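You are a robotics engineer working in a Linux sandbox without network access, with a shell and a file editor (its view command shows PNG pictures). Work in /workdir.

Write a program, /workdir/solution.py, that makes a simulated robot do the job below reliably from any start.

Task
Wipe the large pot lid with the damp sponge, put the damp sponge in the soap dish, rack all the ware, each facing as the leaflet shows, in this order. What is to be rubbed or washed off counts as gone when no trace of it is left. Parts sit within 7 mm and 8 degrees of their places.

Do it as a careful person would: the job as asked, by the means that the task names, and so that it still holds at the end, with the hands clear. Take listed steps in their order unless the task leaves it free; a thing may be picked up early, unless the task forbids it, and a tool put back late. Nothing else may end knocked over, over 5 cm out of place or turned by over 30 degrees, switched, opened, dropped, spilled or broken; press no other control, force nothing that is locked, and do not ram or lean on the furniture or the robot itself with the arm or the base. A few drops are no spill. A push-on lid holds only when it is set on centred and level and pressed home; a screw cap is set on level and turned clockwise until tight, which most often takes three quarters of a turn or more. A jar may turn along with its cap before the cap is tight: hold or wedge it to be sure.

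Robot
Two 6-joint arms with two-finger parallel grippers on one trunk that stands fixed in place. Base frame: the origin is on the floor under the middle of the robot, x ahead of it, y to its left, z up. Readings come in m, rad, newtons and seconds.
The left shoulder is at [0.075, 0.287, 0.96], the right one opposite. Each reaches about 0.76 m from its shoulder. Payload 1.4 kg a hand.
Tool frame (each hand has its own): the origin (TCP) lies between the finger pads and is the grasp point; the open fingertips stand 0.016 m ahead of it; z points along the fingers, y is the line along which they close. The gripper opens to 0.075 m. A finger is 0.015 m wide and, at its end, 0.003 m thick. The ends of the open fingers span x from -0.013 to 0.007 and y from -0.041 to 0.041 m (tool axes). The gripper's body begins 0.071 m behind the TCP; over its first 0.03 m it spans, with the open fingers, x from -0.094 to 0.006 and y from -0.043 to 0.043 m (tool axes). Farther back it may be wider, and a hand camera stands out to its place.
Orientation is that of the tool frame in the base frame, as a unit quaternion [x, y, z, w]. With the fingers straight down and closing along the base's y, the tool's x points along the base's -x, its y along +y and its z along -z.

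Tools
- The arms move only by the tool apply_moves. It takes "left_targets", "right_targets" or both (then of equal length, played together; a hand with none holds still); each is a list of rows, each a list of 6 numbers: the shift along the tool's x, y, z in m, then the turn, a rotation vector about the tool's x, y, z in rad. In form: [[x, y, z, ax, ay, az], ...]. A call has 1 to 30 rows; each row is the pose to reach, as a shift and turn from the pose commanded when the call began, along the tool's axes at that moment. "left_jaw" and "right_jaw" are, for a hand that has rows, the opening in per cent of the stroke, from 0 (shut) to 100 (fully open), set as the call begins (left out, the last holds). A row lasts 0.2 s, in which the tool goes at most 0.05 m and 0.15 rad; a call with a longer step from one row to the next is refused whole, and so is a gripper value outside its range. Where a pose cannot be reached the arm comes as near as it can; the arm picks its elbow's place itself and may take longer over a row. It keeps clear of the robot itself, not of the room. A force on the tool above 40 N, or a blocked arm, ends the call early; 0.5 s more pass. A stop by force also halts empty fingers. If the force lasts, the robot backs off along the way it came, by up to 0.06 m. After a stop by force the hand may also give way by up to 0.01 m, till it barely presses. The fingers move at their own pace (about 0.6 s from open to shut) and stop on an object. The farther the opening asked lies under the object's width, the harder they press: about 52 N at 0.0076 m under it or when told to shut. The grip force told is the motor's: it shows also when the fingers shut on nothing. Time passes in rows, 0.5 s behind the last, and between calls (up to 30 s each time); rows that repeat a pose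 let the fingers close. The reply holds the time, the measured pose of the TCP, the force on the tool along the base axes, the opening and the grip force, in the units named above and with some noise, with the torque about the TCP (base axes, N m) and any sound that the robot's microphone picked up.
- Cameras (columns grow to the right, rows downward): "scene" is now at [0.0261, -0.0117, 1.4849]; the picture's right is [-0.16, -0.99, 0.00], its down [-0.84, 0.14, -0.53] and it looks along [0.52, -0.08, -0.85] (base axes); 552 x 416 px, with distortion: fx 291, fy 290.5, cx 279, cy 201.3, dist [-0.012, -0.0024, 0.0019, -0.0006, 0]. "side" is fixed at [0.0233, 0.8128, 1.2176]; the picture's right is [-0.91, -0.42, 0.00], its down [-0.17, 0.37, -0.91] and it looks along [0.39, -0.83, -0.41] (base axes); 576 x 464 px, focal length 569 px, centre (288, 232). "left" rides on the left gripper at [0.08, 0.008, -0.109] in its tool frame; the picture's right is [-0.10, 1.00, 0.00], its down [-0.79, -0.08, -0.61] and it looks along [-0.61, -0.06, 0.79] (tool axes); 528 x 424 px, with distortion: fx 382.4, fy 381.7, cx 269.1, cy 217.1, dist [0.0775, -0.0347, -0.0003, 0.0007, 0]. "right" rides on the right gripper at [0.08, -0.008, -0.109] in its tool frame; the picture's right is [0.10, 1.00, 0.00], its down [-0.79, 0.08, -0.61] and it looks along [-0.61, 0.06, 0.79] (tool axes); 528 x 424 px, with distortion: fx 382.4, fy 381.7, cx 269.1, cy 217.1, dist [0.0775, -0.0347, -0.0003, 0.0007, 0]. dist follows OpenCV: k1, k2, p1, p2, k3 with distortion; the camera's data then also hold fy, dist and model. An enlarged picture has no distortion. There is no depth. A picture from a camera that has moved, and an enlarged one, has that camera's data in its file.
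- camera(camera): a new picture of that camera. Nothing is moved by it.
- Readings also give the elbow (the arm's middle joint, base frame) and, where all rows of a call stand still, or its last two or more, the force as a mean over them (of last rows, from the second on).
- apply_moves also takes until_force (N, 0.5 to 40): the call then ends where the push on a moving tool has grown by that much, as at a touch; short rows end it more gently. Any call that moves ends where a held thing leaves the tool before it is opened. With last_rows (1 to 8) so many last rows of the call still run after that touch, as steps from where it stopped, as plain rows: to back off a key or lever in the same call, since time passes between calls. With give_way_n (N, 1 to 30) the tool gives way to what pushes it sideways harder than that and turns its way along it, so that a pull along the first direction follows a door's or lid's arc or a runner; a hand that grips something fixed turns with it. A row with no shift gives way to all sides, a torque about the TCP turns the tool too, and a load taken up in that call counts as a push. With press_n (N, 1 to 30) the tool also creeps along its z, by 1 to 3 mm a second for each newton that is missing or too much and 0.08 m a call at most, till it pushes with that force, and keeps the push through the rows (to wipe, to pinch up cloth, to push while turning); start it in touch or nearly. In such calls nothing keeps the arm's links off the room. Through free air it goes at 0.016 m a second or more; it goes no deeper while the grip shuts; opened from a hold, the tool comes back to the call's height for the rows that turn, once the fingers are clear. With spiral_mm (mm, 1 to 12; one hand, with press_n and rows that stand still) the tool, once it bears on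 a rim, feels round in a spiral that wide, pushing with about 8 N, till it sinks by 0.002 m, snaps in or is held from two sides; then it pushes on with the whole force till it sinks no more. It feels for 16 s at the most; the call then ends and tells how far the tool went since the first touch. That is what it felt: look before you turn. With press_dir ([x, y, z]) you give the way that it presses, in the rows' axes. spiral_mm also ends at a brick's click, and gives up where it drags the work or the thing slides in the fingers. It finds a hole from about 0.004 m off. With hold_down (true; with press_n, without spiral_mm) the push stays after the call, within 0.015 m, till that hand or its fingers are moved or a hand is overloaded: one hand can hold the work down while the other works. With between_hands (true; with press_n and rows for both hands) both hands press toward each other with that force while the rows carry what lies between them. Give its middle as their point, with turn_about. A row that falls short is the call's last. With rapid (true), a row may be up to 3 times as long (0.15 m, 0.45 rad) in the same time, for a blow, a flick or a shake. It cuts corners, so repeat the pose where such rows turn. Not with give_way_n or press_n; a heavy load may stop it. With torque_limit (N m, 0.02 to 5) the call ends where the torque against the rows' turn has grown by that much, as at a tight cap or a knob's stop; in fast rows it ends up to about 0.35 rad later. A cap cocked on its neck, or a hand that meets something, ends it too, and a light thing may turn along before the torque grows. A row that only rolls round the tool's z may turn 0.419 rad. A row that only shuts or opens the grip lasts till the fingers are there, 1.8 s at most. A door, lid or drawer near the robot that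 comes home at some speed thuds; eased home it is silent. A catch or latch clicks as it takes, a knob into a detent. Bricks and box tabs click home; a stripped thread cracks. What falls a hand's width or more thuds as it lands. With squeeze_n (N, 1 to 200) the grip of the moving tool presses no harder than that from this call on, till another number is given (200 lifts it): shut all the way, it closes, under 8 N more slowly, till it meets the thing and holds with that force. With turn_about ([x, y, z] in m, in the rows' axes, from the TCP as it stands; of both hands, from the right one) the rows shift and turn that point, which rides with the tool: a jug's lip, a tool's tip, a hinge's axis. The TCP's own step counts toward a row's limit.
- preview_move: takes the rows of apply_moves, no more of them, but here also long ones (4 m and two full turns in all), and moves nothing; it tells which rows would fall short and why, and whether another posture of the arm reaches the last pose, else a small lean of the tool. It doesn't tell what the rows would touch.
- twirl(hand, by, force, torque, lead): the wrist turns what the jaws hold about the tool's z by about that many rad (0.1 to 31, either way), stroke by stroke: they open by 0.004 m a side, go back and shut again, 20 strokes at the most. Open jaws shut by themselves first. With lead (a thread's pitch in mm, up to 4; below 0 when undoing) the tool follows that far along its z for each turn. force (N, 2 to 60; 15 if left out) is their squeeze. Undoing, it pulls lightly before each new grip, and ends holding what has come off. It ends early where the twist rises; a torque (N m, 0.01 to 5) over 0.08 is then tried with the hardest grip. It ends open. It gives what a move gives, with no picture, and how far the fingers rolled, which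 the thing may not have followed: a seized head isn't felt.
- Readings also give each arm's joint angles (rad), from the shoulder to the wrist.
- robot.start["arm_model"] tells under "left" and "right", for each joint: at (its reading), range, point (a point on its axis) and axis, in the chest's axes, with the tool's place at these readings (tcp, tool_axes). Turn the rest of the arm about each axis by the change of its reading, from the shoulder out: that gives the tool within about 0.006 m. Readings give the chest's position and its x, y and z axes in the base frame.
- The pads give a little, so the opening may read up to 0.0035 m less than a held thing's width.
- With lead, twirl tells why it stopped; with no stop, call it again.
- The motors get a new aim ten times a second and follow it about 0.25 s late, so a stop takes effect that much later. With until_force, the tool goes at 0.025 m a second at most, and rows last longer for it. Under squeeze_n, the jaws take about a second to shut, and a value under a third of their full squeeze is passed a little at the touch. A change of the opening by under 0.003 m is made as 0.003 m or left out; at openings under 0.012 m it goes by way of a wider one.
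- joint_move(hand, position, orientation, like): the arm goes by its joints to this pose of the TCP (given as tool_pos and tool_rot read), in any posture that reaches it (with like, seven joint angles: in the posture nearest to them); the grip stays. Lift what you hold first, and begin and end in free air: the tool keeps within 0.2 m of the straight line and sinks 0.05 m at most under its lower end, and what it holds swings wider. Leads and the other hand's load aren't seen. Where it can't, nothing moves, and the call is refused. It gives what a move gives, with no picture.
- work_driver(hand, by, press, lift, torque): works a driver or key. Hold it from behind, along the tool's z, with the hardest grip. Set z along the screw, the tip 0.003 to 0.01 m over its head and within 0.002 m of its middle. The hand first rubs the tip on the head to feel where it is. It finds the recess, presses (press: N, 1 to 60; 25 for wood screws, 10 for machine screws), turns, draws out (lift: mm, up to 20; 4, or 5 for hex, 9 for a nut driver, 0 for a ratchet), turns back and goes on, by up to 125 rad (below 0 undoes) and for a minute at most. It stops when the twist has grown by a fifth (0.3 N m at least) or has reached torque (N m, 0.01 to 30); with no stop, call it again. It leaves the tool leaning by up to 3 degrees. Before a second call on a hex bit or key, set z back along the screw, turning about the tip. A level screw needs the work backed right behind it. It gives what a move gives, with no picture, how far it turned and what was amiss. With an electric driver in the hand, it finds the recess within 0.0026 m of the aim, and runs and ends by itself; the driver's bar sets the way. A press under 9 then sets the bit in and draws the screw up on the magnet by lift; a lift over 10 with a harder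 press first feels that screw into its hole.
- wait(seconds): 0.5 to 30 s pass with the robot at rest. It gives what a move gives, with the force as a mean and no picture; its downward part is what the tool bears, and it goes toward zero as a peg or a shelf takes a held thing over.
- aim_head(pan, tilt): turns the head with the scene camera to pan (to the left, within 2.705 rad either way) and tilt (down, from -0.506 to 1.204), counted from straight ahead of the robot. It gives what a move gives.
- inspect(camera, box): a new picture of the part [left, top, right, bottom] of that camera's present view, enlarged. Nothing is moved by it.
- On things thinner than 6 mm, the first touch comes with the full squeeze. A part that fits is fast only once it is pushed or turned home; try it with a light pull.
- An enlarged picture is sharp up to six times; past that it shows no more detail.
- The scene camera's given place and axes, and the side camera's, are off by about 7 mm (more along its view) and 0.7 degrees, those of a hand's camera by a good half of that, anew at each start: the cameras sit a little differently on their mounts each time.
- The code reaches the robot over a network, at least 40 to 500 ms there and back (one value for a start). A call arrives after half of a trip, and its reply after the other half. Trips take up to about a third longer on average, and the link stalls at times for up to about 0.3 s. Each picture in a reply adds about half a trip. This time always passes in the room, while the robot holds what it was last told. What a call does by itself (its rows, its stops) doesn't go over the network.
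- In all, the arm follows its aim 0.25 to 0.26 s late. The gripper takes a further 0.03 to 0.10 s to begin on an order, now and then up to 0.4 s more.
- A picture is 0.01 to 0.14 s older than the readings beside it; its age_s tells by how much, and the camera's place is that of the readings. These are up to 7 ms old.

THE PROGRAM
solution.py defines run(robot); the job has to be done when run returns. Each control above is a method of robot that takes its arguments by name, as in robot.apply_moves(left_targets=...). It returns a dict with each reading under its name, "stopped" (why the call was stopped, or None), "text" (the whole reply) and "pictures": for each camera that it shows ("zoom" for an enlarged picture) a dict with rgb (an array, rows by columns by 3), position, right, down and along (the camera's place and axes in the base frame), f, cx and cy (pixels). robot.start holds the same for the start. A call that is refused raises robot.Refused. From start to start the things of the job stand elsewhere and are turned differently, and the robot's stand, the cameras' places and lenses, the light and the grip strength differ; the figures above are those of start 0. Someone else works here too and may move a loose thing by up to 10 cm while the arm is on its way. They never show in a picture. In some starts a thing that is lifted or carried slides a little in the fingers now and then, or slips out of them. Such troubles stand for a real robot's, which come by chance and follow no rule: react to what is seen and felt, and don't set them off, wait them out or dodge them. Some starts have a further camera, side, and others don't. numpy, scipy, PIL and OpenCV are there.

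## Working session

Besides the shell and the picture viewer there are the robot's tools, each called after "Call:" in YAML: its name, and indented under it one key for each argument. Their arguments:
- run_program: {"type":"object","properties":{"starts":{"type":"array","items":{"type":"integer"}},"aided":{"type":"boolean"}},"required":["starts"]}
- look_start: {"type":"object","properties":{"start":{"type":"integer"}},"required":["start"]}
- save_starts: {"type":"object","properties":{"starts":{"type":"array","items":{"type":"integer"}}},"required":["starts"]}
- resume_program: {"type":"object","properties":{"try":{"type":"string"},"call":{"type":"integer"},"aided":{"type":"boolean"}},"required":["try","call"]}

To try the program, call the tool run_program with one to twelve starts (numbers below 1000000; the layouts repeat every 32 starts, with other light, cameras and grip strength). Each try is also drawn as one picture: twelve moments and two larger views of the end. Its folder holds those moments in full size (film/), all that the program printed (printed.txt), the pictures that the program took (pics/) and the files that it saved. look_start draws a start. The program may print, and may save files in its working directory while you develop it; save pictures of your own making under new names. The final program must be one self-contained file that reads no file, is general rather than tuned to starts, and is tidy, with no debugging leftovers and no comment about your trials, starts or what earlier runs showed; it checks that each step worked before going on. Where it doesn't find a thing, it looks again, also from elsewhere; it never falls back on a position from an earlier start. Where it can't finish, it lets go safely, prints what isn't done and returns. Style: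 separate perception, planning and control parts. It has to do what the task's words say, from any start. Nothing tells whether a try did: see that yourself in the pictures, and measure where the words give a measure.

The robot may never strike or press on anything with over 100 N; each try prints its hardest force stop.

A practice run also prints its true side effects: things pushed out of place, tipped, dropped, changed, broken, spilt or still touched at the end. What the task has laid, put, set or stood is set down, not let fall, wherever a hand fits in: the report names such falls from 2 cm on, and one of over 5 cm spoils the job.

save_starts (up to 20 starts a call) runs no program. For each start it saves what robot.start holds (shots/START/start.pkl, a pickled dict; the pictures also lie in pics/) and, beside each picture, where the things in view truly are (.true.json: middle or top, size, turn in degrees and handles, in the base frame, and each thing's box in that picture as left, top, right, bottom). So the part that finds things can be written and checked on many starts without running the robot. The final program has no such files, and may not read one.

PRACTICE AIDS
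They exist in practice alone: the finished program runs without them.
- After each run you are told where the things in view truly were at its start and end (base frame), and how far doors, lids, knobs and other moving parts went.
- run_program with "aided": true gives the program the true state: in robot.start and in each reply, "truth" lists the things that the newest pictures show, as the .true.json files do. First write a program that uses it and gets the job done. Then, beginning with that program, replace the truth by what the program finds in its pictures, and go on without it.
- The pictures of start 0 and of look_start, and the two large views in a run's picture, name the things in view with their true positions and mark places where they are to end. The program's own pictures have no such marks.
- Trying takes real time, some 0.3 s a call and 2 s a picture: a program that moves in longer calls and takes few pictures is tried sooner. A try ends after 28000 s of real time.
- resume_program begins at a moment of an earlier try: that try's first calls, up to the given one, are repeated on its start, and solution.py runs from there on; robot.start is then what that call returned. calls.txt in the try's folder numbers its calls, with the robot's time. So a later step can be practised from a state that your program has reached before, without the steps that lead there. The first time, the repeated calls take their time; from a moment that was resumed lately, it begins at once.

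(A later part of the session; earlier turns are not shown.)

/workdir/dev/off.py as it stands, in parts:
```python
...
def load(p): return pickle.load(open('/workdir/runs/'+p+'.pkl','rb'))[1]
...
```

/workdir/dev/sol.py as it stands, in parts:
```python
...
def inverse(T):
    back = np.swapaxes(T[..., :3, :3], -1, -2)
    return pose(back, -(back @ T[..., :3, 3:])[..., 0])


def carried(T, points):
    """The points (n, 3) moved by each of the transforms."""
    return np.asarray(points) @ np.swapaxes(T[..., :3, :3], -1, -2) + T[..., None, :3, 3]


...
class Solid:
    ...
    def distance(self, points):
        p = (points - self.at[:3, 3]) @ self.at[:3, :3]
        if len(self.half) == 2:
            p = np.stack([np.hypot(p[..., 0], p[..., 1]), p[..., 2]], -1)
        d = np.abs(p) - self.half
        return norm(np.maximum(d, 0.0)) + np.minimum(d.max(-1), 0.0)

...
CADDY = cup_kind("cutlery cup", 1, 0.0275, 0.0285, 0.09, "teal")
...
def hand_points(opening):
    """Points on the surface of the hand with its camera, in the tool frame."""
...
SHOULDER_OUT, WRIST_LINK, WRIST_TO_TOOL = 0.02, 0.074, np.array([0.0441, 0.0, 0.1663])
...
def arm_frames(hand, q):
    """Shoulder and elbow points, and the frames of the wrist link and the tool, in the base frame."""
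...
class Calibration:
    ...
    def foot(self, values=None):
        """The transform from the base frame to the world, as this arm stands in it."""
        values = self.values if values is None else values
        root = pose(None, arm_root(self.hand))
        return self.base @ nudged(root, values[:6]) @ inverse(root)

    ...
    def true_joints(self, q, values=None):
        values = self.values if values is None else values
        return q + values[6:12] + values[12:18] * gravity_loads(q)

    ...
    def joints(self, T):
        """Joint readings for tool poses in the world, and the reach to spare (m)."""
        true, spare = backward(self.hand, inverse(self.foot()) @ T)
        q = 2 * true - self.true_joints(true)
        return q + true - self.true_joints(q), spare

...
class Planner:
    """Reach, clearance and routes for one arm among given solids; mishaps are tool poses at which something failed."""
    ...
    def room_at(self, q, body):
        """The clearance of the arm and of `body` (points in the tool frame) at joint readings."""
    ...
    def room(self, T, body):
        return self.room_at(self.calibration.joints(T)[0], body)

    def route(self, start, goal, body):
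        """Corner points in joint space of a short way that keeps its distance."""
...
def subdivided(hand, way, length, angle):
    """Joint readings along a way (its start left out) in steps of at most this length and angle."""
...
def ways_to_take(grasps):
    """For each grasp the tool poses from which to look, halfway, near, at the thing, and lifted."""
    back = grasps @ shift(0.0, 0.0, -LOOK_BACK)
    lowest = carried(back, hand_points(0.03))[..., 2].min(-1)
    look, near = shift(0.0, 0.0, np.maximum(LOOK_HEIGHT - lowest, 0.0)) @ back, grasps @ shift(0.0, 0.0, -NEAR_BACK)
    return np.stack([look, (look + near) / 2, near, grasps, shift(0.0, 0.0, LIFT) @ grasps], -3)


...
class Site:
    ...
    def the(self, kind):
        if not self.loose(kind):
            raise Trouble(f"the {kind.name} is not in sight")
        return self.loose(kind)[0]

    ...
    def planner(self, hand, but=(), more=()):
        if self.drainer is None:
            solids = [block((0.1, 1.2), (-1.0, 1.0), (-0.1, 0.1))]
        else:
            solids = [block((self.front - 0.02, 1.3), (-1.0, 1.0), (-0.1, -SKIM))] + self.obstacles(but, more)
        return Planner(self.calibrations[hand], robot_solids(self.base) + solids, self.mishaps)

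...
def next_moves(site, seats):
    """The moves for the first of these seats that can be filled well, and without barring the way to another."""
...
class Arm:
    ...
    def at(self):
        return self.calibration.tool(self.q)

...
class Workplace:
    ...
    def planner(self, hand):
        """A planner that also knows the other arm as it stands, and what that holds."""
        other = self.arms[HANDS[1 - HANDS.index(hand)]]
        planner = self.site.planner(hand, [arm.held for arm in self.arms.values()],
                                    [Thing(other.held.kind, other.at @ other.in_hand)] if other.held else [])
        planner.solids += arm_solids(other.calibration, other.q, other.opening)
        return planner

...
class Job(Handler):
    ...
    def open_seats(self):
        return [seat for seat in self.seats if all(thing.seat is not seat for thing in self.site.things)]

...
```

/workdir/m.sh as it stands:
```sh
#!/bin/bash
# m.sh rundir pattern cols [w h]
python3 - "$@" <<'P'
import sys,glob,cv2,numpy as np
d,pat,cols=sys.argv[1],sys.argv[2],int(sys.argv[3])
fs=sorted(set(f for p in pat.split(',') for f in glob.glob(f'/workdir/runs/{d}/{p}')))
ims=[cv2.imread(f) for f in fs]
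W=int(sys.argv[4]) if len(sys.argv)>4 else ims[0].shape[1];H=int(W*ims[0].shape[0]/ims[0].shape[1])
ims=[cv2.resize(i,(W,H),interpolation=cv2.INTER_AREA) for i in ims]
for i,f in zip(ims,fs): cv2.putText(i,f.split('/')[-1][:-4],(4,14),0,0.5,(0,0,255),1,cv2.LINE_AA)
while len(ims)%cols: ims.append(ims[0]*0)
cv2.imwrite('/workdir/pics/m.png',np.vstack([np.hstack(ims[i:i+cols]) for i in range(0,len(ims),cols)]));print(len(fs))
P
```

View /workdir/pics/m.png

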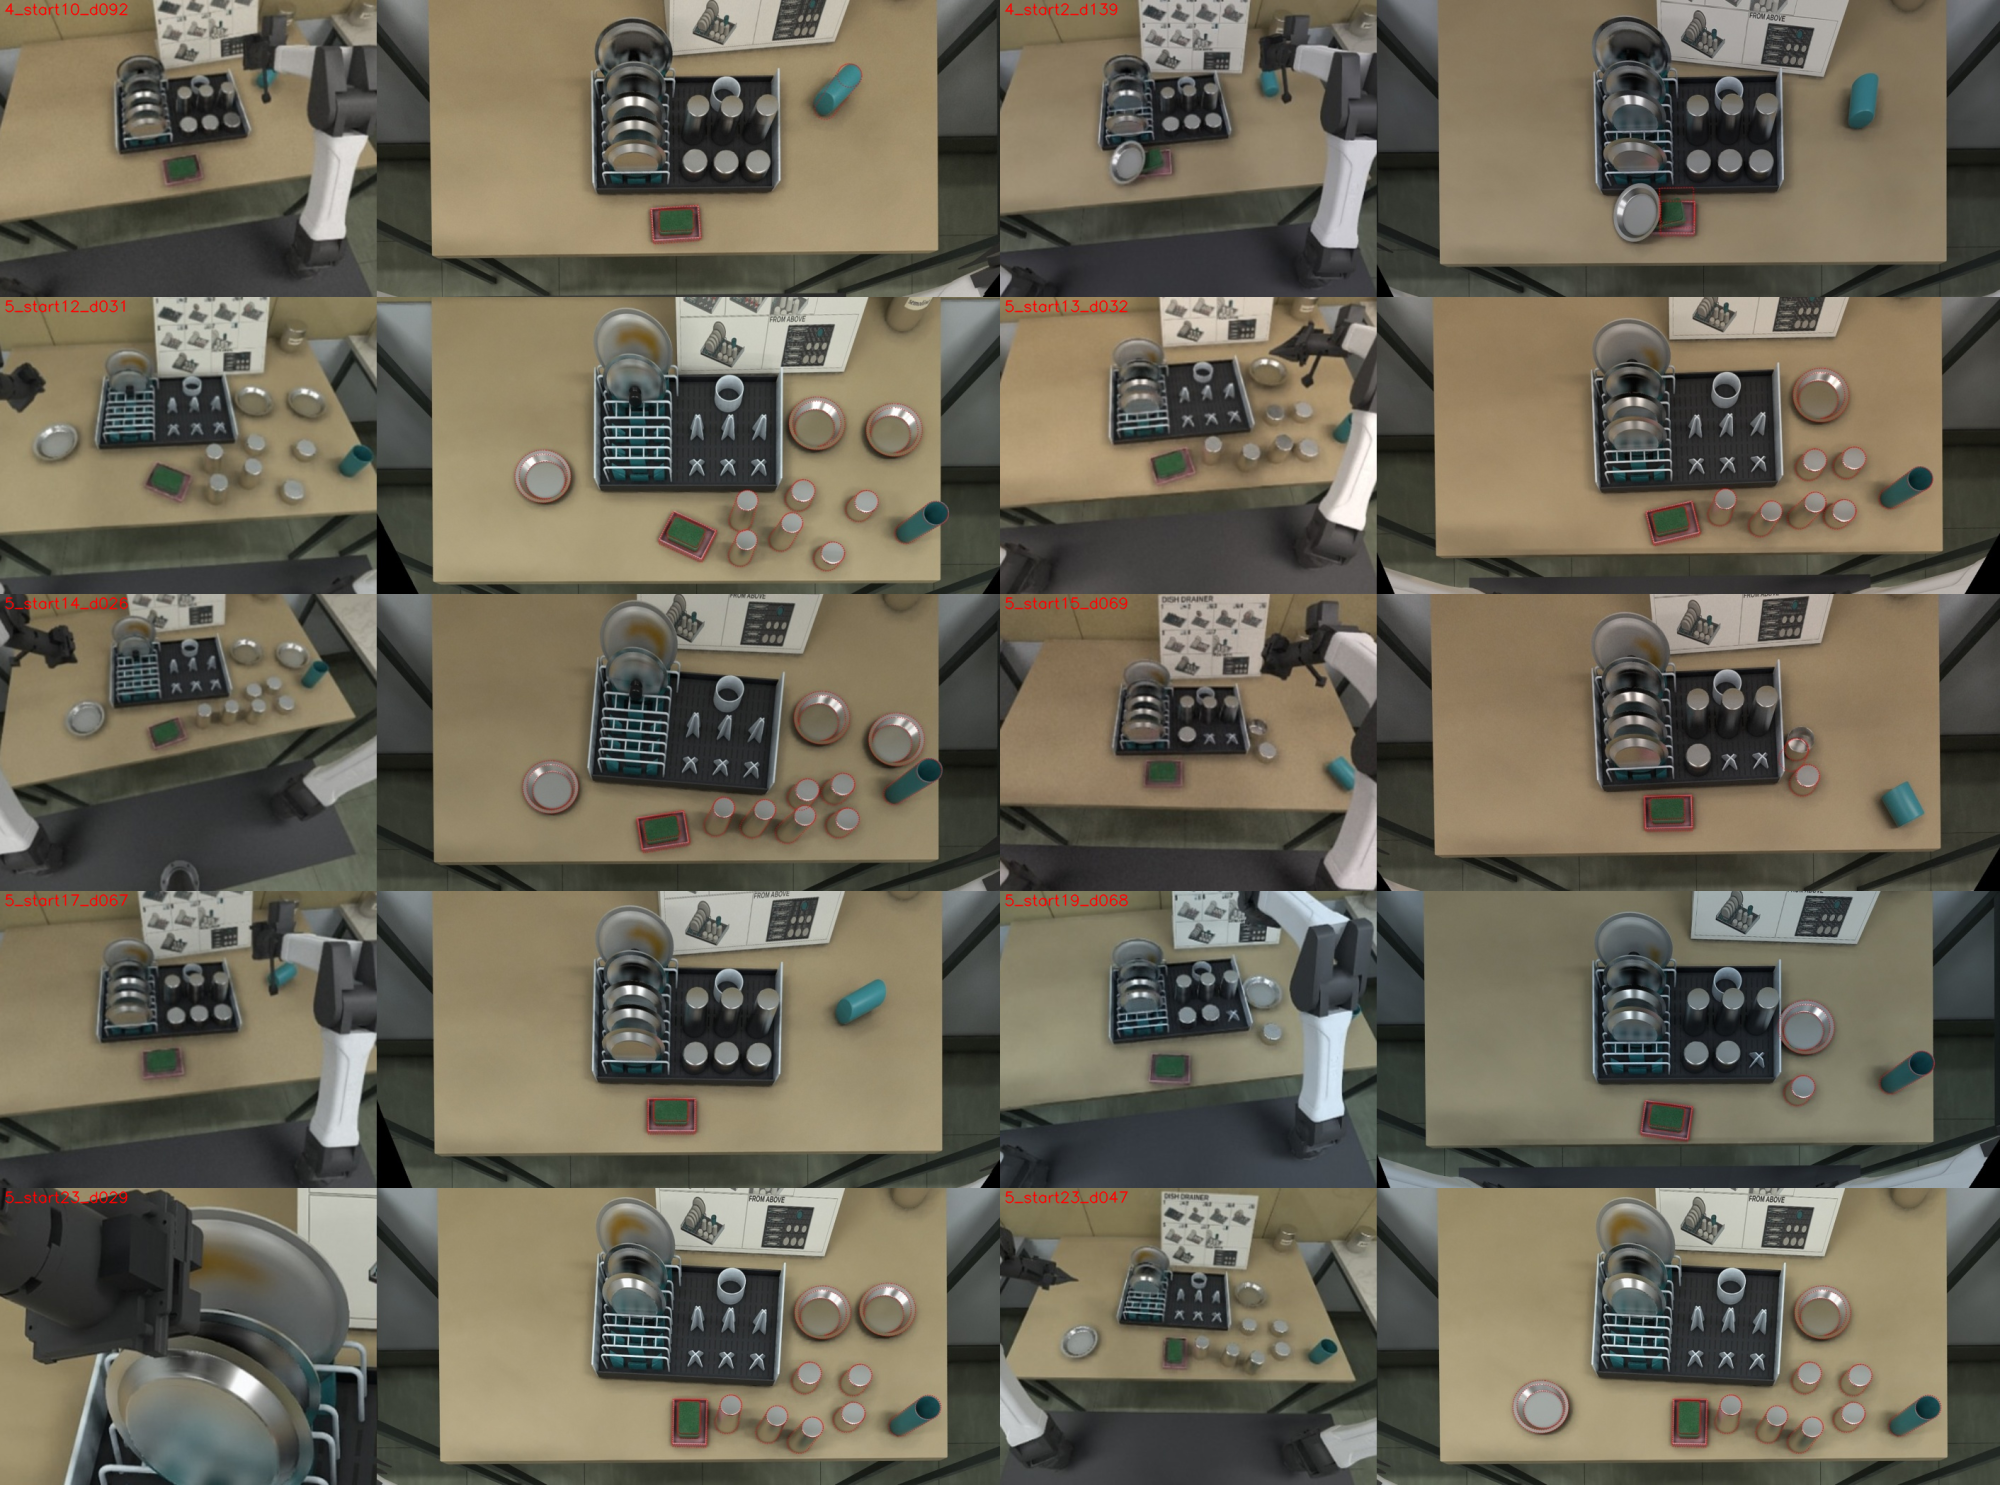

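```bash
cd /workdir && grep -n -B22 -A6 "TROUBLE the right arm was stopped" runs/035_start15/log.txt | cut -c1-190; ./m.sh 035_start15 'd06[3-8]*' 3 660
```

```text
172-   fit ated tumbler 0.78 [  0.5   2.3   3.3 -14.  -17.1  -3.7] d059
173-survey seated 13 MISSING d060 t 861 c544 w1053 p71
174-SAVED c544 call 544 t 860.9 wall 1053
175-MOVE right bowl [ 385.7 -390.2   -0. ] to [519.9 -20.8  15.3] merit 2.59 lean 40 t 861 c544 w1055 p73
176-   fit ying bowl 0.55 [-1.3 -2.3  2.2  4.5  3.2 -0. ] d061
177-   fit ying bowl 0.57 [  1.1  -1.6   0.1   4.  -11.3  -0. ] d062
178-  shut bowl open 63.0 F [ 0.3 -1.  -0.5] miss [-0.9  1.6 -0.7  3.4  7.9  0.6] [] t 893 c559 w1071 p73
179-  lifted bowl open 62.7 F [-0.5  0.6 -1.4] miss [-2.6  0.9 -0.2  4.8 10.1 -3.4] [] t 898 c562 w1077 p73
180-  hover bowl open 62.7 F [-0.4  0.  -0.2] miss [-1.5 -1.6  0.3 -8.  14.4  6.4] [] t 904 c563 w1083 p73
181-   fit held bowl 0.76 [-2.5 -0.4  1.5 27.7  1.9 -5.7] d063
182-   sighted 0.98 313 [0.8 1.3 1.3 4.8 1.2 1.5]
183-  in bowl open 62.7 F [ 0.4 -0.2  0.6] miss [ 1.3 -0.2  3.5  3.7 -2.3 -1.1] ['3.7'] t 913 c571 w1095 p73
184-  out bowl open 68.8 F [ 1.5  0.8 -0.2] miss [  2.4   0.5   2.3  11.  -14.6   1.1] [] t 917 c573 w1098 p73
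185-   fit ated bowl 0.83 [  1.3   1.7   0.6   7.5 -17.5  -1.7] d064
186-survey seated 13 MISSING d065 t 925 c590 w1115 p75
187-SAVED c590 call 590 t 924.9 wall 1115
188-MOVE right bowl [ 529.5 -397.8   -0. ] to [523.7 -97.9  15.3] merit 2.35 lean 40 t 925 c590 w1116 p76
189-   fit ying bowl 0.59 [ 0.9  2.3  0.6 -0.9 -3.4 -0. ] d066
190-   fit ying bowl 0.60 [ -0.3  -4.    0.8   8.1 -12.1  -0. ] d067
191-  shut bowl open 62.6 F [-0.5  0.2  1.5] miss [ 0.5 -0.7 -0.   0.2 -2.2 -5.4] [] t 952 c600 w1129 p77
192-  lifted bowl open 62.1 F [-0.3 -0.4 -1. ] miss [-3.1  0.7 -2.3  6.8 13.9 -6.9] [] t 957 c603 w1135 p77
193-  call 604 apply_moves t 961.6 stopped in row 11 (right hand): the held thing left the tool; the commanded pose is now the measured one ['heard: thud', 'stopped in row 11 (right hand): t
194:TROUBLE the right arm was stopped on its way t 962 c604 w1139 p77 <lambda>>rack_one>carry>put>go>travel
195-survey seated 13 MISSING d069 t 973 c626 w1158 p78
196-   at bowl [ 546.2 -259.6    0. ] 0
197-SAVED c626 call 626 t 973.1 wall 1158
198-MOVE right bowl [ 479.1 -286.7   -0. ] to [523.7 -97.9  15.3] merit 2.35 lean 40 t 973 c626 w1160 p79
199-   fit ying bowl 0.68 [-0.4 -1.7 -0.1 -0.   0.5 -0. ] d070
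200-   fit ying bowl 0.65 [-0.5  0.6  1.9  1.6 -3.7  0. ] d071Traceback (most recent call last):
  File "<stdin>", line 6, in <module>
cv2.error: OpenCV(4.12.0) /io/opencv/modules/imgproc/src/resize.cpp:4208: error: (-215:Assertion failed) !ssize.empty() in function 'resize'
```

View /workdir/pics/m.png

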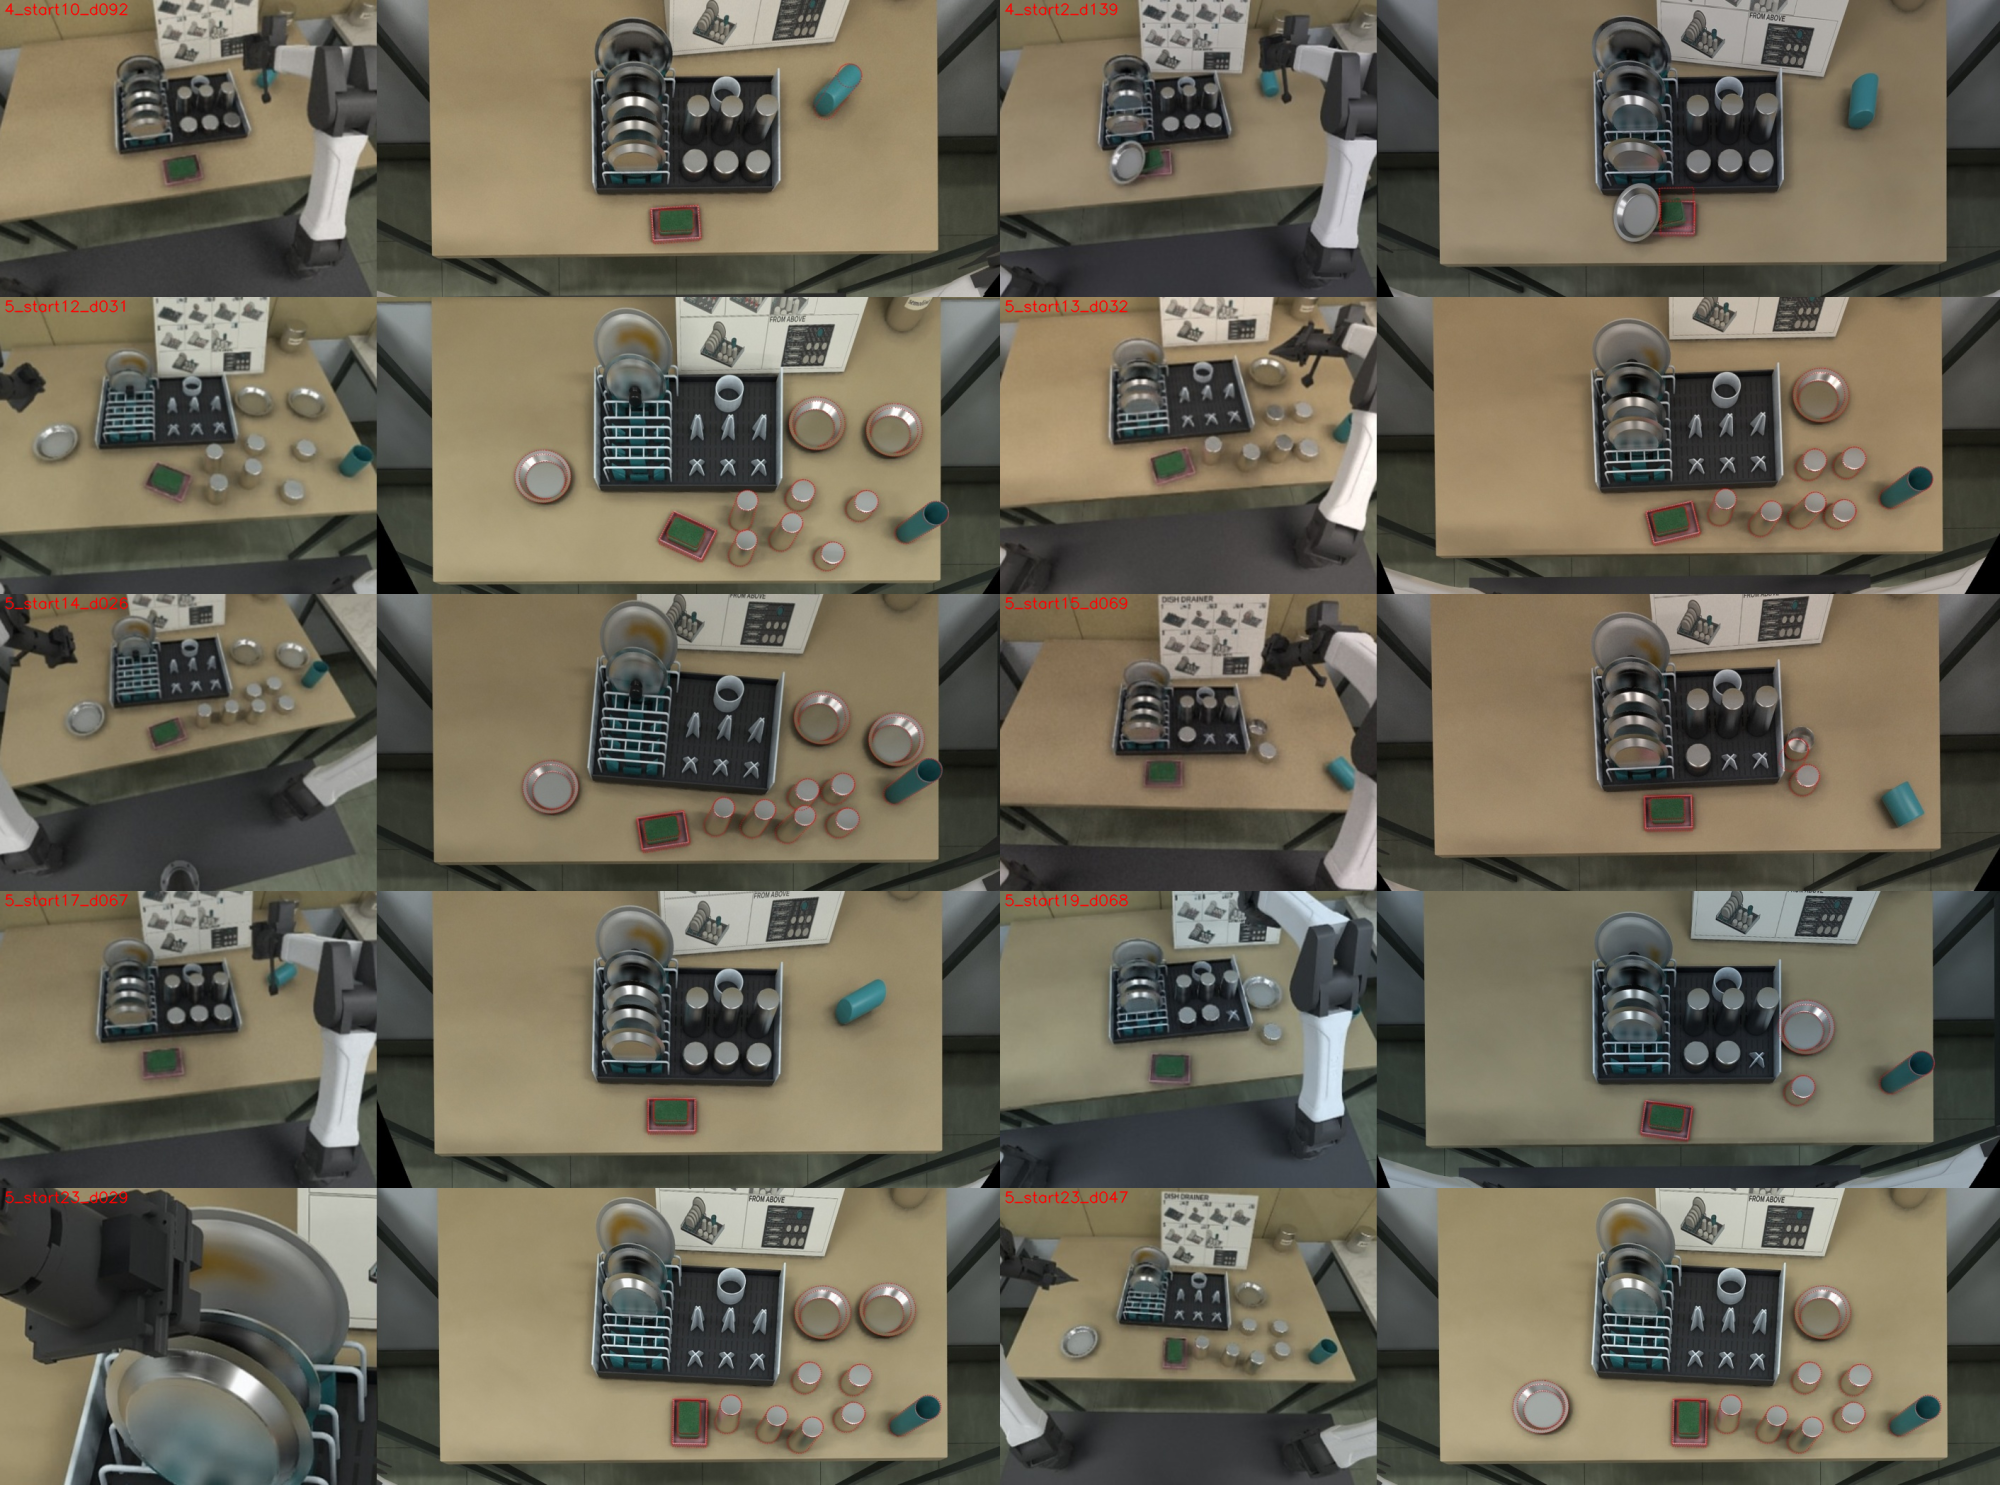

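```bash
cd /workdir && sed -i "s#fs=sorted(set(f for p in pat.split(',') for f in glob.glob(f'/workdir/runs/{d}/{p}')))#fs=sorted(set(f for p in pat.split(',') for f in glob.glob(f'/workdir/runs/{d}/{p}') if not f.endswith('pkl')))#" m.sh && n=$(grep -n MISSING runs/035_start15/log.txt | head -1 | cut -d: -f1); sed -n "$((n-24)),$((n+12))p" runs/035_start15/log.txt | cut -c1-170; grep "at cutlery" runs/035_start15/log.txt
```

```text
  in plate open 2.2 F [-2.6 -1.2 -0.9] miss [-1.8 -0.9  0.6 -5.3  4.   1.4] ['2.1'] t 405 c243 w472 p35
  in plate open 2.2 F [0.4 1.2 4.1] miss [  0.9  -3.7   7.4 -34.2 -10.6  -3.7] ['8.3'] t 407 c244 w476 p35
  out plate open 12.2 F [ 0.9  0.8 -0.9] miss [ -1.6  -3.    2.4 -27.3   2.7  -2.9] [] t 411 c246 w478 p35
   fit ated plate 0.63 [ -0.9   0.2   1.4  -2.8 -15.6   4.3] d023
survey seated 14  d024 t 417 c262 w504 p38
SAVED c262 call 262 t 417.3 wall 504
MOVE right plate [ 692.  -506.9    0. ] to [536.1 122.1  88.7] merit 1.71 lean 63 t 417 c262 w507 p39
   fit ying plate 0.83 [-0.1  2.8  1.6 -7.8 -7.2 -0. ] d025
   fit ying plate 0.81 [-3.5 -5.4 -1.8 -8.7  4.   0. ] d026
  call 272 apply_moves t 444.4 stopped in row 4 (right hand): the force on the tool changed by as much as was asked; the commanded pose now lies on the row's line, as far
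  call 273 apply_moves t 446.3 stopped in row 4 (right hand): the force on the tool changed by as much as was asked; the commanded pose now lies on the row's line, as far
  shut plate open 6.2 F [ 1.9 -1.4  0.7] miss [ 0.5 -0.4  1.5  2.8 -3.1  2.9] [] t 451 c277 w530 p39
  lifted plate open 1.9 F [ 1.8 -1.  -1.8] miss [-3.6 -1.8 -4.3  9.6 20.5 -8.2] [] t 456 c279 w536 p39
  hover plate open 1.9 F [-2.7 -1.3 -1.2] miss [-0.2 -0.  -2.1 -4.8  5.2  0.2] [] t 466 c282 w552 p40
   fit held plate 0.46 [  1.1   4.7  -2.2 -78.4  -4.7 -13.3] d027
   sighted 0.91 534 [ 1.  -1.8 -0.3 -6.3 -1.2 -5.3]
  hover plate open 1.9 F [-2.7 -0.7 -1.8] miss [  0.   -2.   -4.8 -22.4   2.8  -7.4] [] t 469 c285 w558 p41
   fit held plate 0.51 [ 2.4 -0.2  2.3 -6.1 -1.  -4.7] d028
   sighted 0.92 477 [-0.4  1.8  1.  -2.9  4.9  4.9]
  in plate open 2.2 F [-0.4  0.3 -0.3] miss [-1.6  0.1  0.5  3.3  8.6  2.9] ['1.7'] t 480 c294 w573 p41
  in plate open 2.2 F [-4.1 -0.5 -0.6] miss [-0.7 -0.5 -0.7  4.2  6.1 -1.4] ['1.1'] t 482 c295 w575 p41
  in plate open 2.2 F [0.6 0.1 0.7] miss [ 0.3  2.1  6.1 22.6  0.6  8.8] ['6.4'] t 484 c296 w579 p41
  out plate open 12.3 F [ 2.1 -0.1 -1.1] miss [-0.3  0.7  2.7 12.6  7.3 -0.7] [] t 487 c298 w583 p41
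   fit ated plate 0.66 [ -0.9   0.2   1.6  -3.8 -13.9   2. ] d029
survey seated 13 MISSING d030 t 495 c315 w605 p44
survey seated 13 MISSING d031 t 510 c317 w611 p44
survey seated 13 MISSING d032 t 514 c319 w615 p44
survey seated 13 MISSING d033 t 518 c321 w620 p45
survey seated 13 MISSING d034 t 528 c324 w629 p45
survey seated 13 MISSING d035 t 532 c326 w634 p46
survey seated 13 MISSING d036 t 537 c328 w639 p46
SAVED c329 call 329 t 542.4 wall 642
MOVE right plate [ 654.3 -325.1    0. ] to [433.6 324.5   0. ] merit 1.80 lean 63 t 542 c329 w669 p52
   fit ying plate 0.81 [ 0.3  1.9  0.4 -0.7 -3.8 -0. ] d037
   fit ying plate 0.73 [ 1.   0.4  0.2  0.3 -1.6 -0. ] d038
  shut plate open 6.6 F [ 1.2 -2.   0.7] miss [ 0.3  0.6  0.1  9.7 -7.6  3.5] [] t 569 c343 w689 p53
  lifted plate open 5.4 F [ 2.3 -2.1 -1.1] miss [-2.4  0.5 -2.4  2.1 15.1 -1.3] [] t 572 c345 w694 p53
   at cutlery cup [ 439.2 -533.3   -0. ] -2
```

```bash
cd /workdir/dev && cat > t35.py <<'P'
from off import *
w=load('035_start15/c262');site=w.site
m=next_moves(site,w.open_seats())[0];print(m.hand,m.thing.at[:3,3],m.merit)
way=ways_to_take(m.thing.at@m.grasp);cad=site.the(CADDY);arm=w.arms[m.hand];c=arm.calibration
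p=Planner(c,cad.solids);B=hand_points(0.016)
for T in way:
    q=c.joints(T)[0];sh,el,wr,to=arm_frames(m.hand,c.true_joints(q));f=c.foot()
    d=np.min([s.distance(carried(T,B)) for s in cad.solids],0)
    print(T[:3,3]*1000,T[:3,2],'room',p.room(T,B)*1000,'hand',d.min()*1000,B[d.argmin()]*1000,'wrist',carried(f,wr[None,:3,3])*1000,'knuckle',carried(T,-WRIST_TO_TOOL[None])*1000)
pl=w.planner(m.hand);r=pl.route(arm.aim,c.joints(way[0])[0],B);qs=subdivided(m.hand,r,0.02,0.08);print(p.room_at(qs,B)*1000)
print(cad.at[:3,3]*1000, 'cup in tool',carried(inverse(way[3])@cad.at,[[0,0,0.09]])*1000)
P
python3 t35.py; cd ..; ./m.sh 035_start15 'd02[4-7]*,d030*' 2 800
```

```text
right [ 0.69 -0.51  0.  ] 1.7076856252466093
[ 527.67 -549.65  128.3 ] [ 0.86  0.22 -0.45] room 28.261488829437084 hand 28.262296359786436 [  5. -43. -61.] wrist [[ 358.85 -593.17  256.79]] knuckle [[ 395.37 -629.66  203.77]]
[ 557.85 -541.8    82.7 ] [ 0.86  0.22 -0.45] room 7.387885842384697 hand 7.388642817777073 [  5. -43. -90.] wrist [[ 385.34 -585.74  208.75]] knuckle [[ 425.55 -621.81  158.17]]
[ 588.04 -533.94   37.1 ] [ 0.86  0.22 -0.45] room 5.703294361539939 hand 5.704029032557125 [  45.    0. -128.] wrist [[ 412.28 -578.78  161.05]] knuckle [[ 455.73 -613.95  112.57]]
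[ 622.53 -524.96   18.95] [ 0.86  0.22 -0.45] room 7.1946281293041245 hand 29.31094793045501 [ -14.    0. -180.] wrist [[ 443.55 -571.2   140.86]] knuckle [[ 490.23 -604.97   94.42]]
[ 622.53 -524.96   78.95] [ 0.86  0.22 -0.45] room 49.07969302001723 hand 49.0800514131071 [  71.  -21. -121.] wrist [[ 443.53 -571.21  200.85]] knuckle [[ 490.23 -604.97  154.42]]
[50.   50.   50.   50.   50.   50.   50.   50.   50.   50.   50.   50.   50.   50.   50.   50.   50.   48.95 48.11 47.77 46.28 41.58 34.07 28.26]
[ 439.19 -533.33   -0.  ] cup in tool [[  38.09  -18.13 -192.23]]
5
```

View /workdir/pics/m.png

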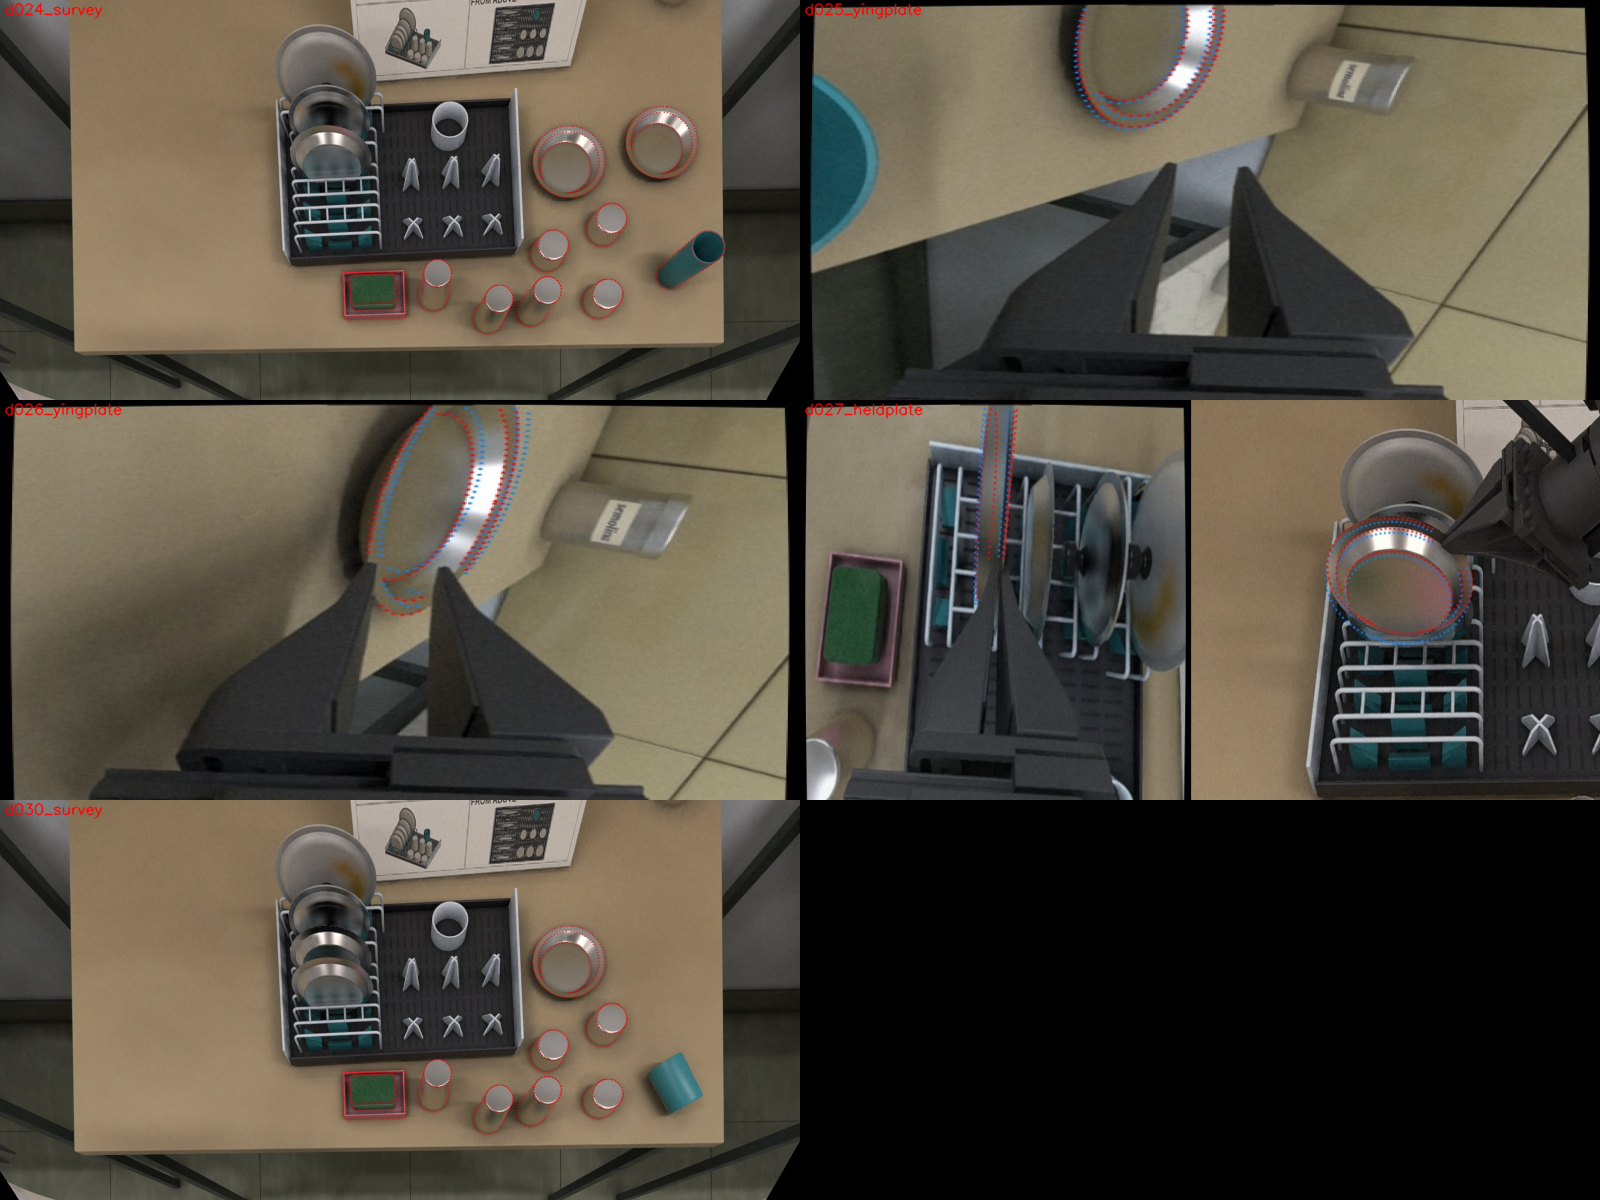

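```bash
cd /workdir && grep -E "MOVE|TROUBLE|  in |fit held|fit ated|survey|out " runs/035_start12/log.txt | sed -e 's/ F \[[^]]*\]//' -e 's/ w[0-9]* p[0-9]*//' -e 's/  */ /g' | cut -c1-130 | awk 'NR>4' | grep -v "tumbler\|bowl\|cutlery" | head -100
```

```text
survey seated 14 d004 t 170 c102
MOVE left large lid [463.5 333.6 0. ] to [807.3 115.3 104. ] merit 1.82 lean 39 t 170 c102
 fit held large lid 0.70 [ 2.9 0.7 -1. 2.1 -0.8 0.7] d007
 in large lid open 28.6 miss [ 0.5 0.6 -1.3 8.3 -0.9 5.7] ['1.5'] t 213 c128
 in large lid open 28.6 miss [ 1.4 1.4 0.2 6.8 -15.6 7.6] ['2.0'] t 214 c129
 in large lid open 28.6 miss [ 1.2 0.3 0.1 7.6 -7.7 5.6] ['1.3'] t 216 c130
 out large lid open 45.6 miss [ 2.5 1.4 3.4 5.7 -18.5 5.8] [] t 219 c132
 fit ated large lid 0.60 [ -0.3 -0.4 1.6 3. -10.3 9.3] d008
survey seated 14 d009 t 226 c148
MOVE left small lid [738.7 342.6 0. ] to [599. 314.5 0. ] merit 2.03 lean 52 t 226 c148
 fit held small lid 0.54 [-0.3 -0.9 -3. 8.5 31.3 0.1] d012
 in small lid open 28.9 miss [ 1.1 -0.2 0.9 0.4 -7. -0.1] ['1.4'] t 262 c173
 out small lid open 45.9 miss [ 4.3 0.4 4.2 0.8 -22.7 2.2] [] t 265 c175
survey seated 14 d013 t 270 c191
MOVE left small lid [602.8 314.4 0. ] to [746.3 115.4 89. ] merit 2.31 lean 39 t 270 c191
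TROUBLE the small lid is not where it was t 285 c199 <lambda>>rack_one>carry>take>grasp>look_closely
survey seated 14 d017 t 293 c221
MOVE left small lid [682.2 366.9 0. ] to [559. 394.5 0. ] merit 2.11 lean 45 t 293 c221
 fit held small lid 0.51 [ 1.5 -0.6 2. 1.4 -49. -0.3] d020
 in small lid open 28.9 miss [ 2.7 0.5 1.8 3.7 -13.4 -2.6] ['3.3'] t 328 c244
 out small lid open 45.9 miss [ 2.9 -0.1 0.9 2.7 -19.1 6. ] [] t 330 c246
survey seated 14 d021 t 334 c262
MOVE left small lid [561.2 394.9 0. ] to [746.3 115.4 89. ] merit 2.31 lean 39 t 334 c262
 fit held small lid 0.58 [ 1.2 0. -0.4 -6. -5.2 -1.3] d024
 in small lid open 28.7 miss [ 0. -0.2 4.2 -2.6 2.4 1. ] ['4.2'] t 370 c281
 in small lid open 28.7 miss [ 1.1 -0.4 3.8 -3.3 -4.1 2.7] ['4.0'] t 371 c282
 in small lid open 28.7 miss [ 1.1 -1.8 4.6 -1.5 -2.7 1.3] ['5.0'] t 373 c283
 out small lid open 45.6 miss [ 5.6 -0.2 6.5 -5.8 -18.6 1.3] [] t 376 c285
 fit ated small lid 0.47 [ -1.9 -0.1 1.2 -3.6 -16.3 5.5] d025
survey seated 14 d026 t 382 c301
MOVE left plate [491.9 536.2 -0. ] to [667.4 115.5 88.7] merit 1.94 lean 63 t 382 c301
TROUBLE the left arm was stopped on its way t 420 c326 <lambda>>rack_one>carry>put>go>travel
survey seated 14 d031 t 430 c349
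MOVE left plate [575.4 358.8 -0. ] to [667.4 115.5 88.7] merit 1.94 lean 63 t 430 c349
 fit held plate 0.52 [ 7.3 3.9 -3.6 -49.2 103.7 -6.4] d036
 in plate open 2.4 miss [-0.4 -0.8 2.5 -2.1 -3.5 -4.6] ['2.7'] t 485 c387
 in plate open 3.4 miss [-14.6 -4.5 -2.4 -27.4 78.4 -2.4] ['15.5'] t 488 c388
 fit held plate 0.56 [ 4.9 -0.7 3.8 5.9 53. 4.9] d038
 in plate open 2.3 miss [ 0.6 -1. 1.2 -2.8 0.6 -3.4] ['1.7'] t 499 c399
 in plate open 2.6 miss [ -7.6 -0.7 -5.3 -10.7 41.8 -6.3] ['9.3'] t 502 c400
 in plate open 2.3 miss [ -3.5 -2. 10. -43.2 -6. -23.7] ['10.8'] t 506 c402
 out plate open 12.3 miss [ -3.3 0. 2.8 -25. 20. -7.3] [] t 510 c404
 fit ated plate 0.09 [ 0.6 -1. 0.5 -0.6 40.4 -24.5] d039
survey NOT SEATED 13 MISSING d040 t 518 c422
survey seated 13 MISSING d041 t 526 c424
survey seated 13 MISSING d042 t 529 c426
survey seated 13 MISSING d043 t 533 c428
survey seated 13 MISSING d044 t 543 c431
survey seated 13 MISSING d045 t 546 c433
survey seated 13 MISSING d046 t 550 c435
MOVE right plate [ 698.7 -520.3 0. ] to [617.2 115.6 88.7] merit 1.87 lean 60 t 554 c436
TROUBLE the fingers do not get round the plate t 596 c471 <lambda>>rack_one>carry>take>grasp
survey seated 14 d052 t 607 c493
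MOVE right plate [ 727. -536.4 0. ] to [617.2 115.6 88.7] merit 2.19 lean 63 t 607 c493
TROUBLE the fingers do not get round the plate t 651 c527 <lambda>>rack_one>carry>take>grasp
survey seated 14 d058 t 662 c550
MOVE right plate [ 749.1 -544.3 0. ] to [617.2 115.6 88.7] merit 2.19 lean 63 t 662 c550
 fit held plate 0.51 [ -5.8 -4. -5.2 40.7 -50.7 -6. ] d061
 in plate open 2.3 miss [ 3.5 5.5 12.9 40.3 -46.4 24.9] ['14.5'] t 699 c569
 fit held plate 0.58 [ 0.3 0.6 -2. -17.5 -0.7 7.5] d063
 in plate open 2.3 miss [ 6.3 4.9 10.9 32.5 -43.8 9.8] ['13.5'] t 708 c580
 fit held plate 0.56 [-0.1 0. -1.4 -3.4 -0.3 0.6] d065
 in plate open 2.3 miss [ 7.3 5.2 12.4 29.4 -46.8 -0.3] ['15.4'] t 718 c591
 fit held plate 0.61 [ 1.8 0.4 7. 3.5 53.3 -3.2] d067
 in plate open 2.3 miss [ 3.6 3.9 8.8 21.6 -34.9 5.9] ['10.3'] t 726 c601
 in plate open 2.3 miss [ 0.6 2.3 1.8 8.6 -19. 0.5] ['3.0'] t 729 c602
 in plate open 2.5 miss [ 6.4 8.6 20.9 51.8 -93.1 39.1] ['23.5'] t 731 c603
TROUBLE the plate does not go into its place t 734 c607 <lambda>>rack_one>carry>put
 fit held plate 0.65 [ 2.7 0.2 -3.7 -9. 53.4 -2. ] d070
 in plate open 3.3 miss [ 7. 7.8 20.2 58.8 -53.4 -7.2] ['22.7'] t 751 c622
 call 626 apply_moves t 753.9 None ["right hand out of reach, approached as far as the arm can: row 1 (row 1: the arm can't tak"]
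 call 627 apply_moves t 755.1 None ['right hand out of reach, approached as far as the arm can: row 3 (row 3: the arm would mee']
 out plate open 12.6 miss [ 24.9 28. -16.6 63.7 -53.5 -5.9] [] t 755 c627
TROUBLE the right arm was stopped on its way t 764 c630 free_hands>park>go>travel
survey seated 14 d073 t 771 c653
MOVE left plate [451.9 168.2 0. ] to [617.2 115.6 88.7] merit 2.15 lean 63 t 771 c653
 fit held plate 0.68 [ -3.1 -3.2 -4.1 44.1 -51. -9.5] d076
 in plate open 2.6 miss [ -0. -4.2 9.7 -49.1 -20.5 -16.9] ['10.6'] t 804 c673
 in plate open 2.6 miss [ 0. -4.3 6. -43.6 -21.3 -16.1] ['7.4'] t 807 c674
 in plate open 3.2 miss [ 3.9 -15.9 17.9 -187.1 -90.9 -60.9] ['24.2'] t 811 c676
 fit held plate 0.72 [ 3.2 1.5 -1.5 -23.1 0.7 -6.2] d078
 in plate open 2.6 miss [ 1.4 -3.2 9. -32.9 -17.3 -12.1] ['9.7'] t 825 c691
 in plate open 2.5 miss [ -1.4 -2.3 5.1 -27.3 -0.9 -8.2] ['5.7'] t 827 c692
 in plate open 3.1 miss [ 5.1 -9.5 22.1 -83.2 -60.1 -38.1] ['24.6'] t 829 c693
 fit held plate 0.73 [ 2.1 0.1 0.6 -2.2 -0.4 -4.7] d080
 in plate open 2.6 miss [ 3.5 -4.8 8.1 -29.1 -33.3 -14.2] ['10.0'] t 841 c705
 in plate open 2.5 miss [ 0.6 -3.9 6. -30.2 -18.8 -9.6] ['7.2'] t 843 c706
 in plate open 3.2 miss [ 13.6 -18.2 18.3 -127.7 -125.6 -57.9] ['29.2'] t 847 c708
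 fit held plate 0.68 [ 6.1 -0.5 -1.3 8. 52.5 -2.3] d082
 in plate open 2.7 miss [ 4.5 -3.1 10.1 -30.6 -45. -14.1] ['11.5'] t 859 c719
 in plate open 2.6 miss [ -1.1 -3.1 6. -27. -13.7 -14.1] ['6.8'] t 862 c720
 in plate open 3.5 miss [ 2.9 -5. 18.9 -67. -54. -26.1] ['19.8'] t 864 c721
TROUBLE the plate does not go into its place t 867 c725 <lambda>>rack_one>carry>put
 fit held plate 0.80 [ 5.8 -0.2 1.1 4. 51. 10.8] d085
 in plate open 4.1 miss [ 1.4 -6. 15.2 -83.4 3.9 11.1] ['16.4'] t 882 c738
 out plate open 12.1 miss [ 0.4 -2.3 4.4 -26.5 1. 11.7] [] t 886 c743
survey seated 14 d087 t 890 c760
MOVE left plate [449.2 161.6 0. ] to [617.2 115.6 88.7] merit 2.11 lean 63 t 890 c760
 fit held plate 0.70 [ 1.6 -17.7 -8.1 262.3 54.9 2.7] d090
 fit held plate 0.80 [ 0.1 -0.1 1.7 3.2 1.1 -1.1] d091
```

```bash
cd /workdir && ./m.sh 035_start12 'd024*,d036*,d037*,d038*,d061*,d062*' 1 1300; cp pics/m.png pics/m1.png; ./m.sh 035_start12 'd025*,d039*,d026*,d040*' 2 800
```

```text
6
4
```

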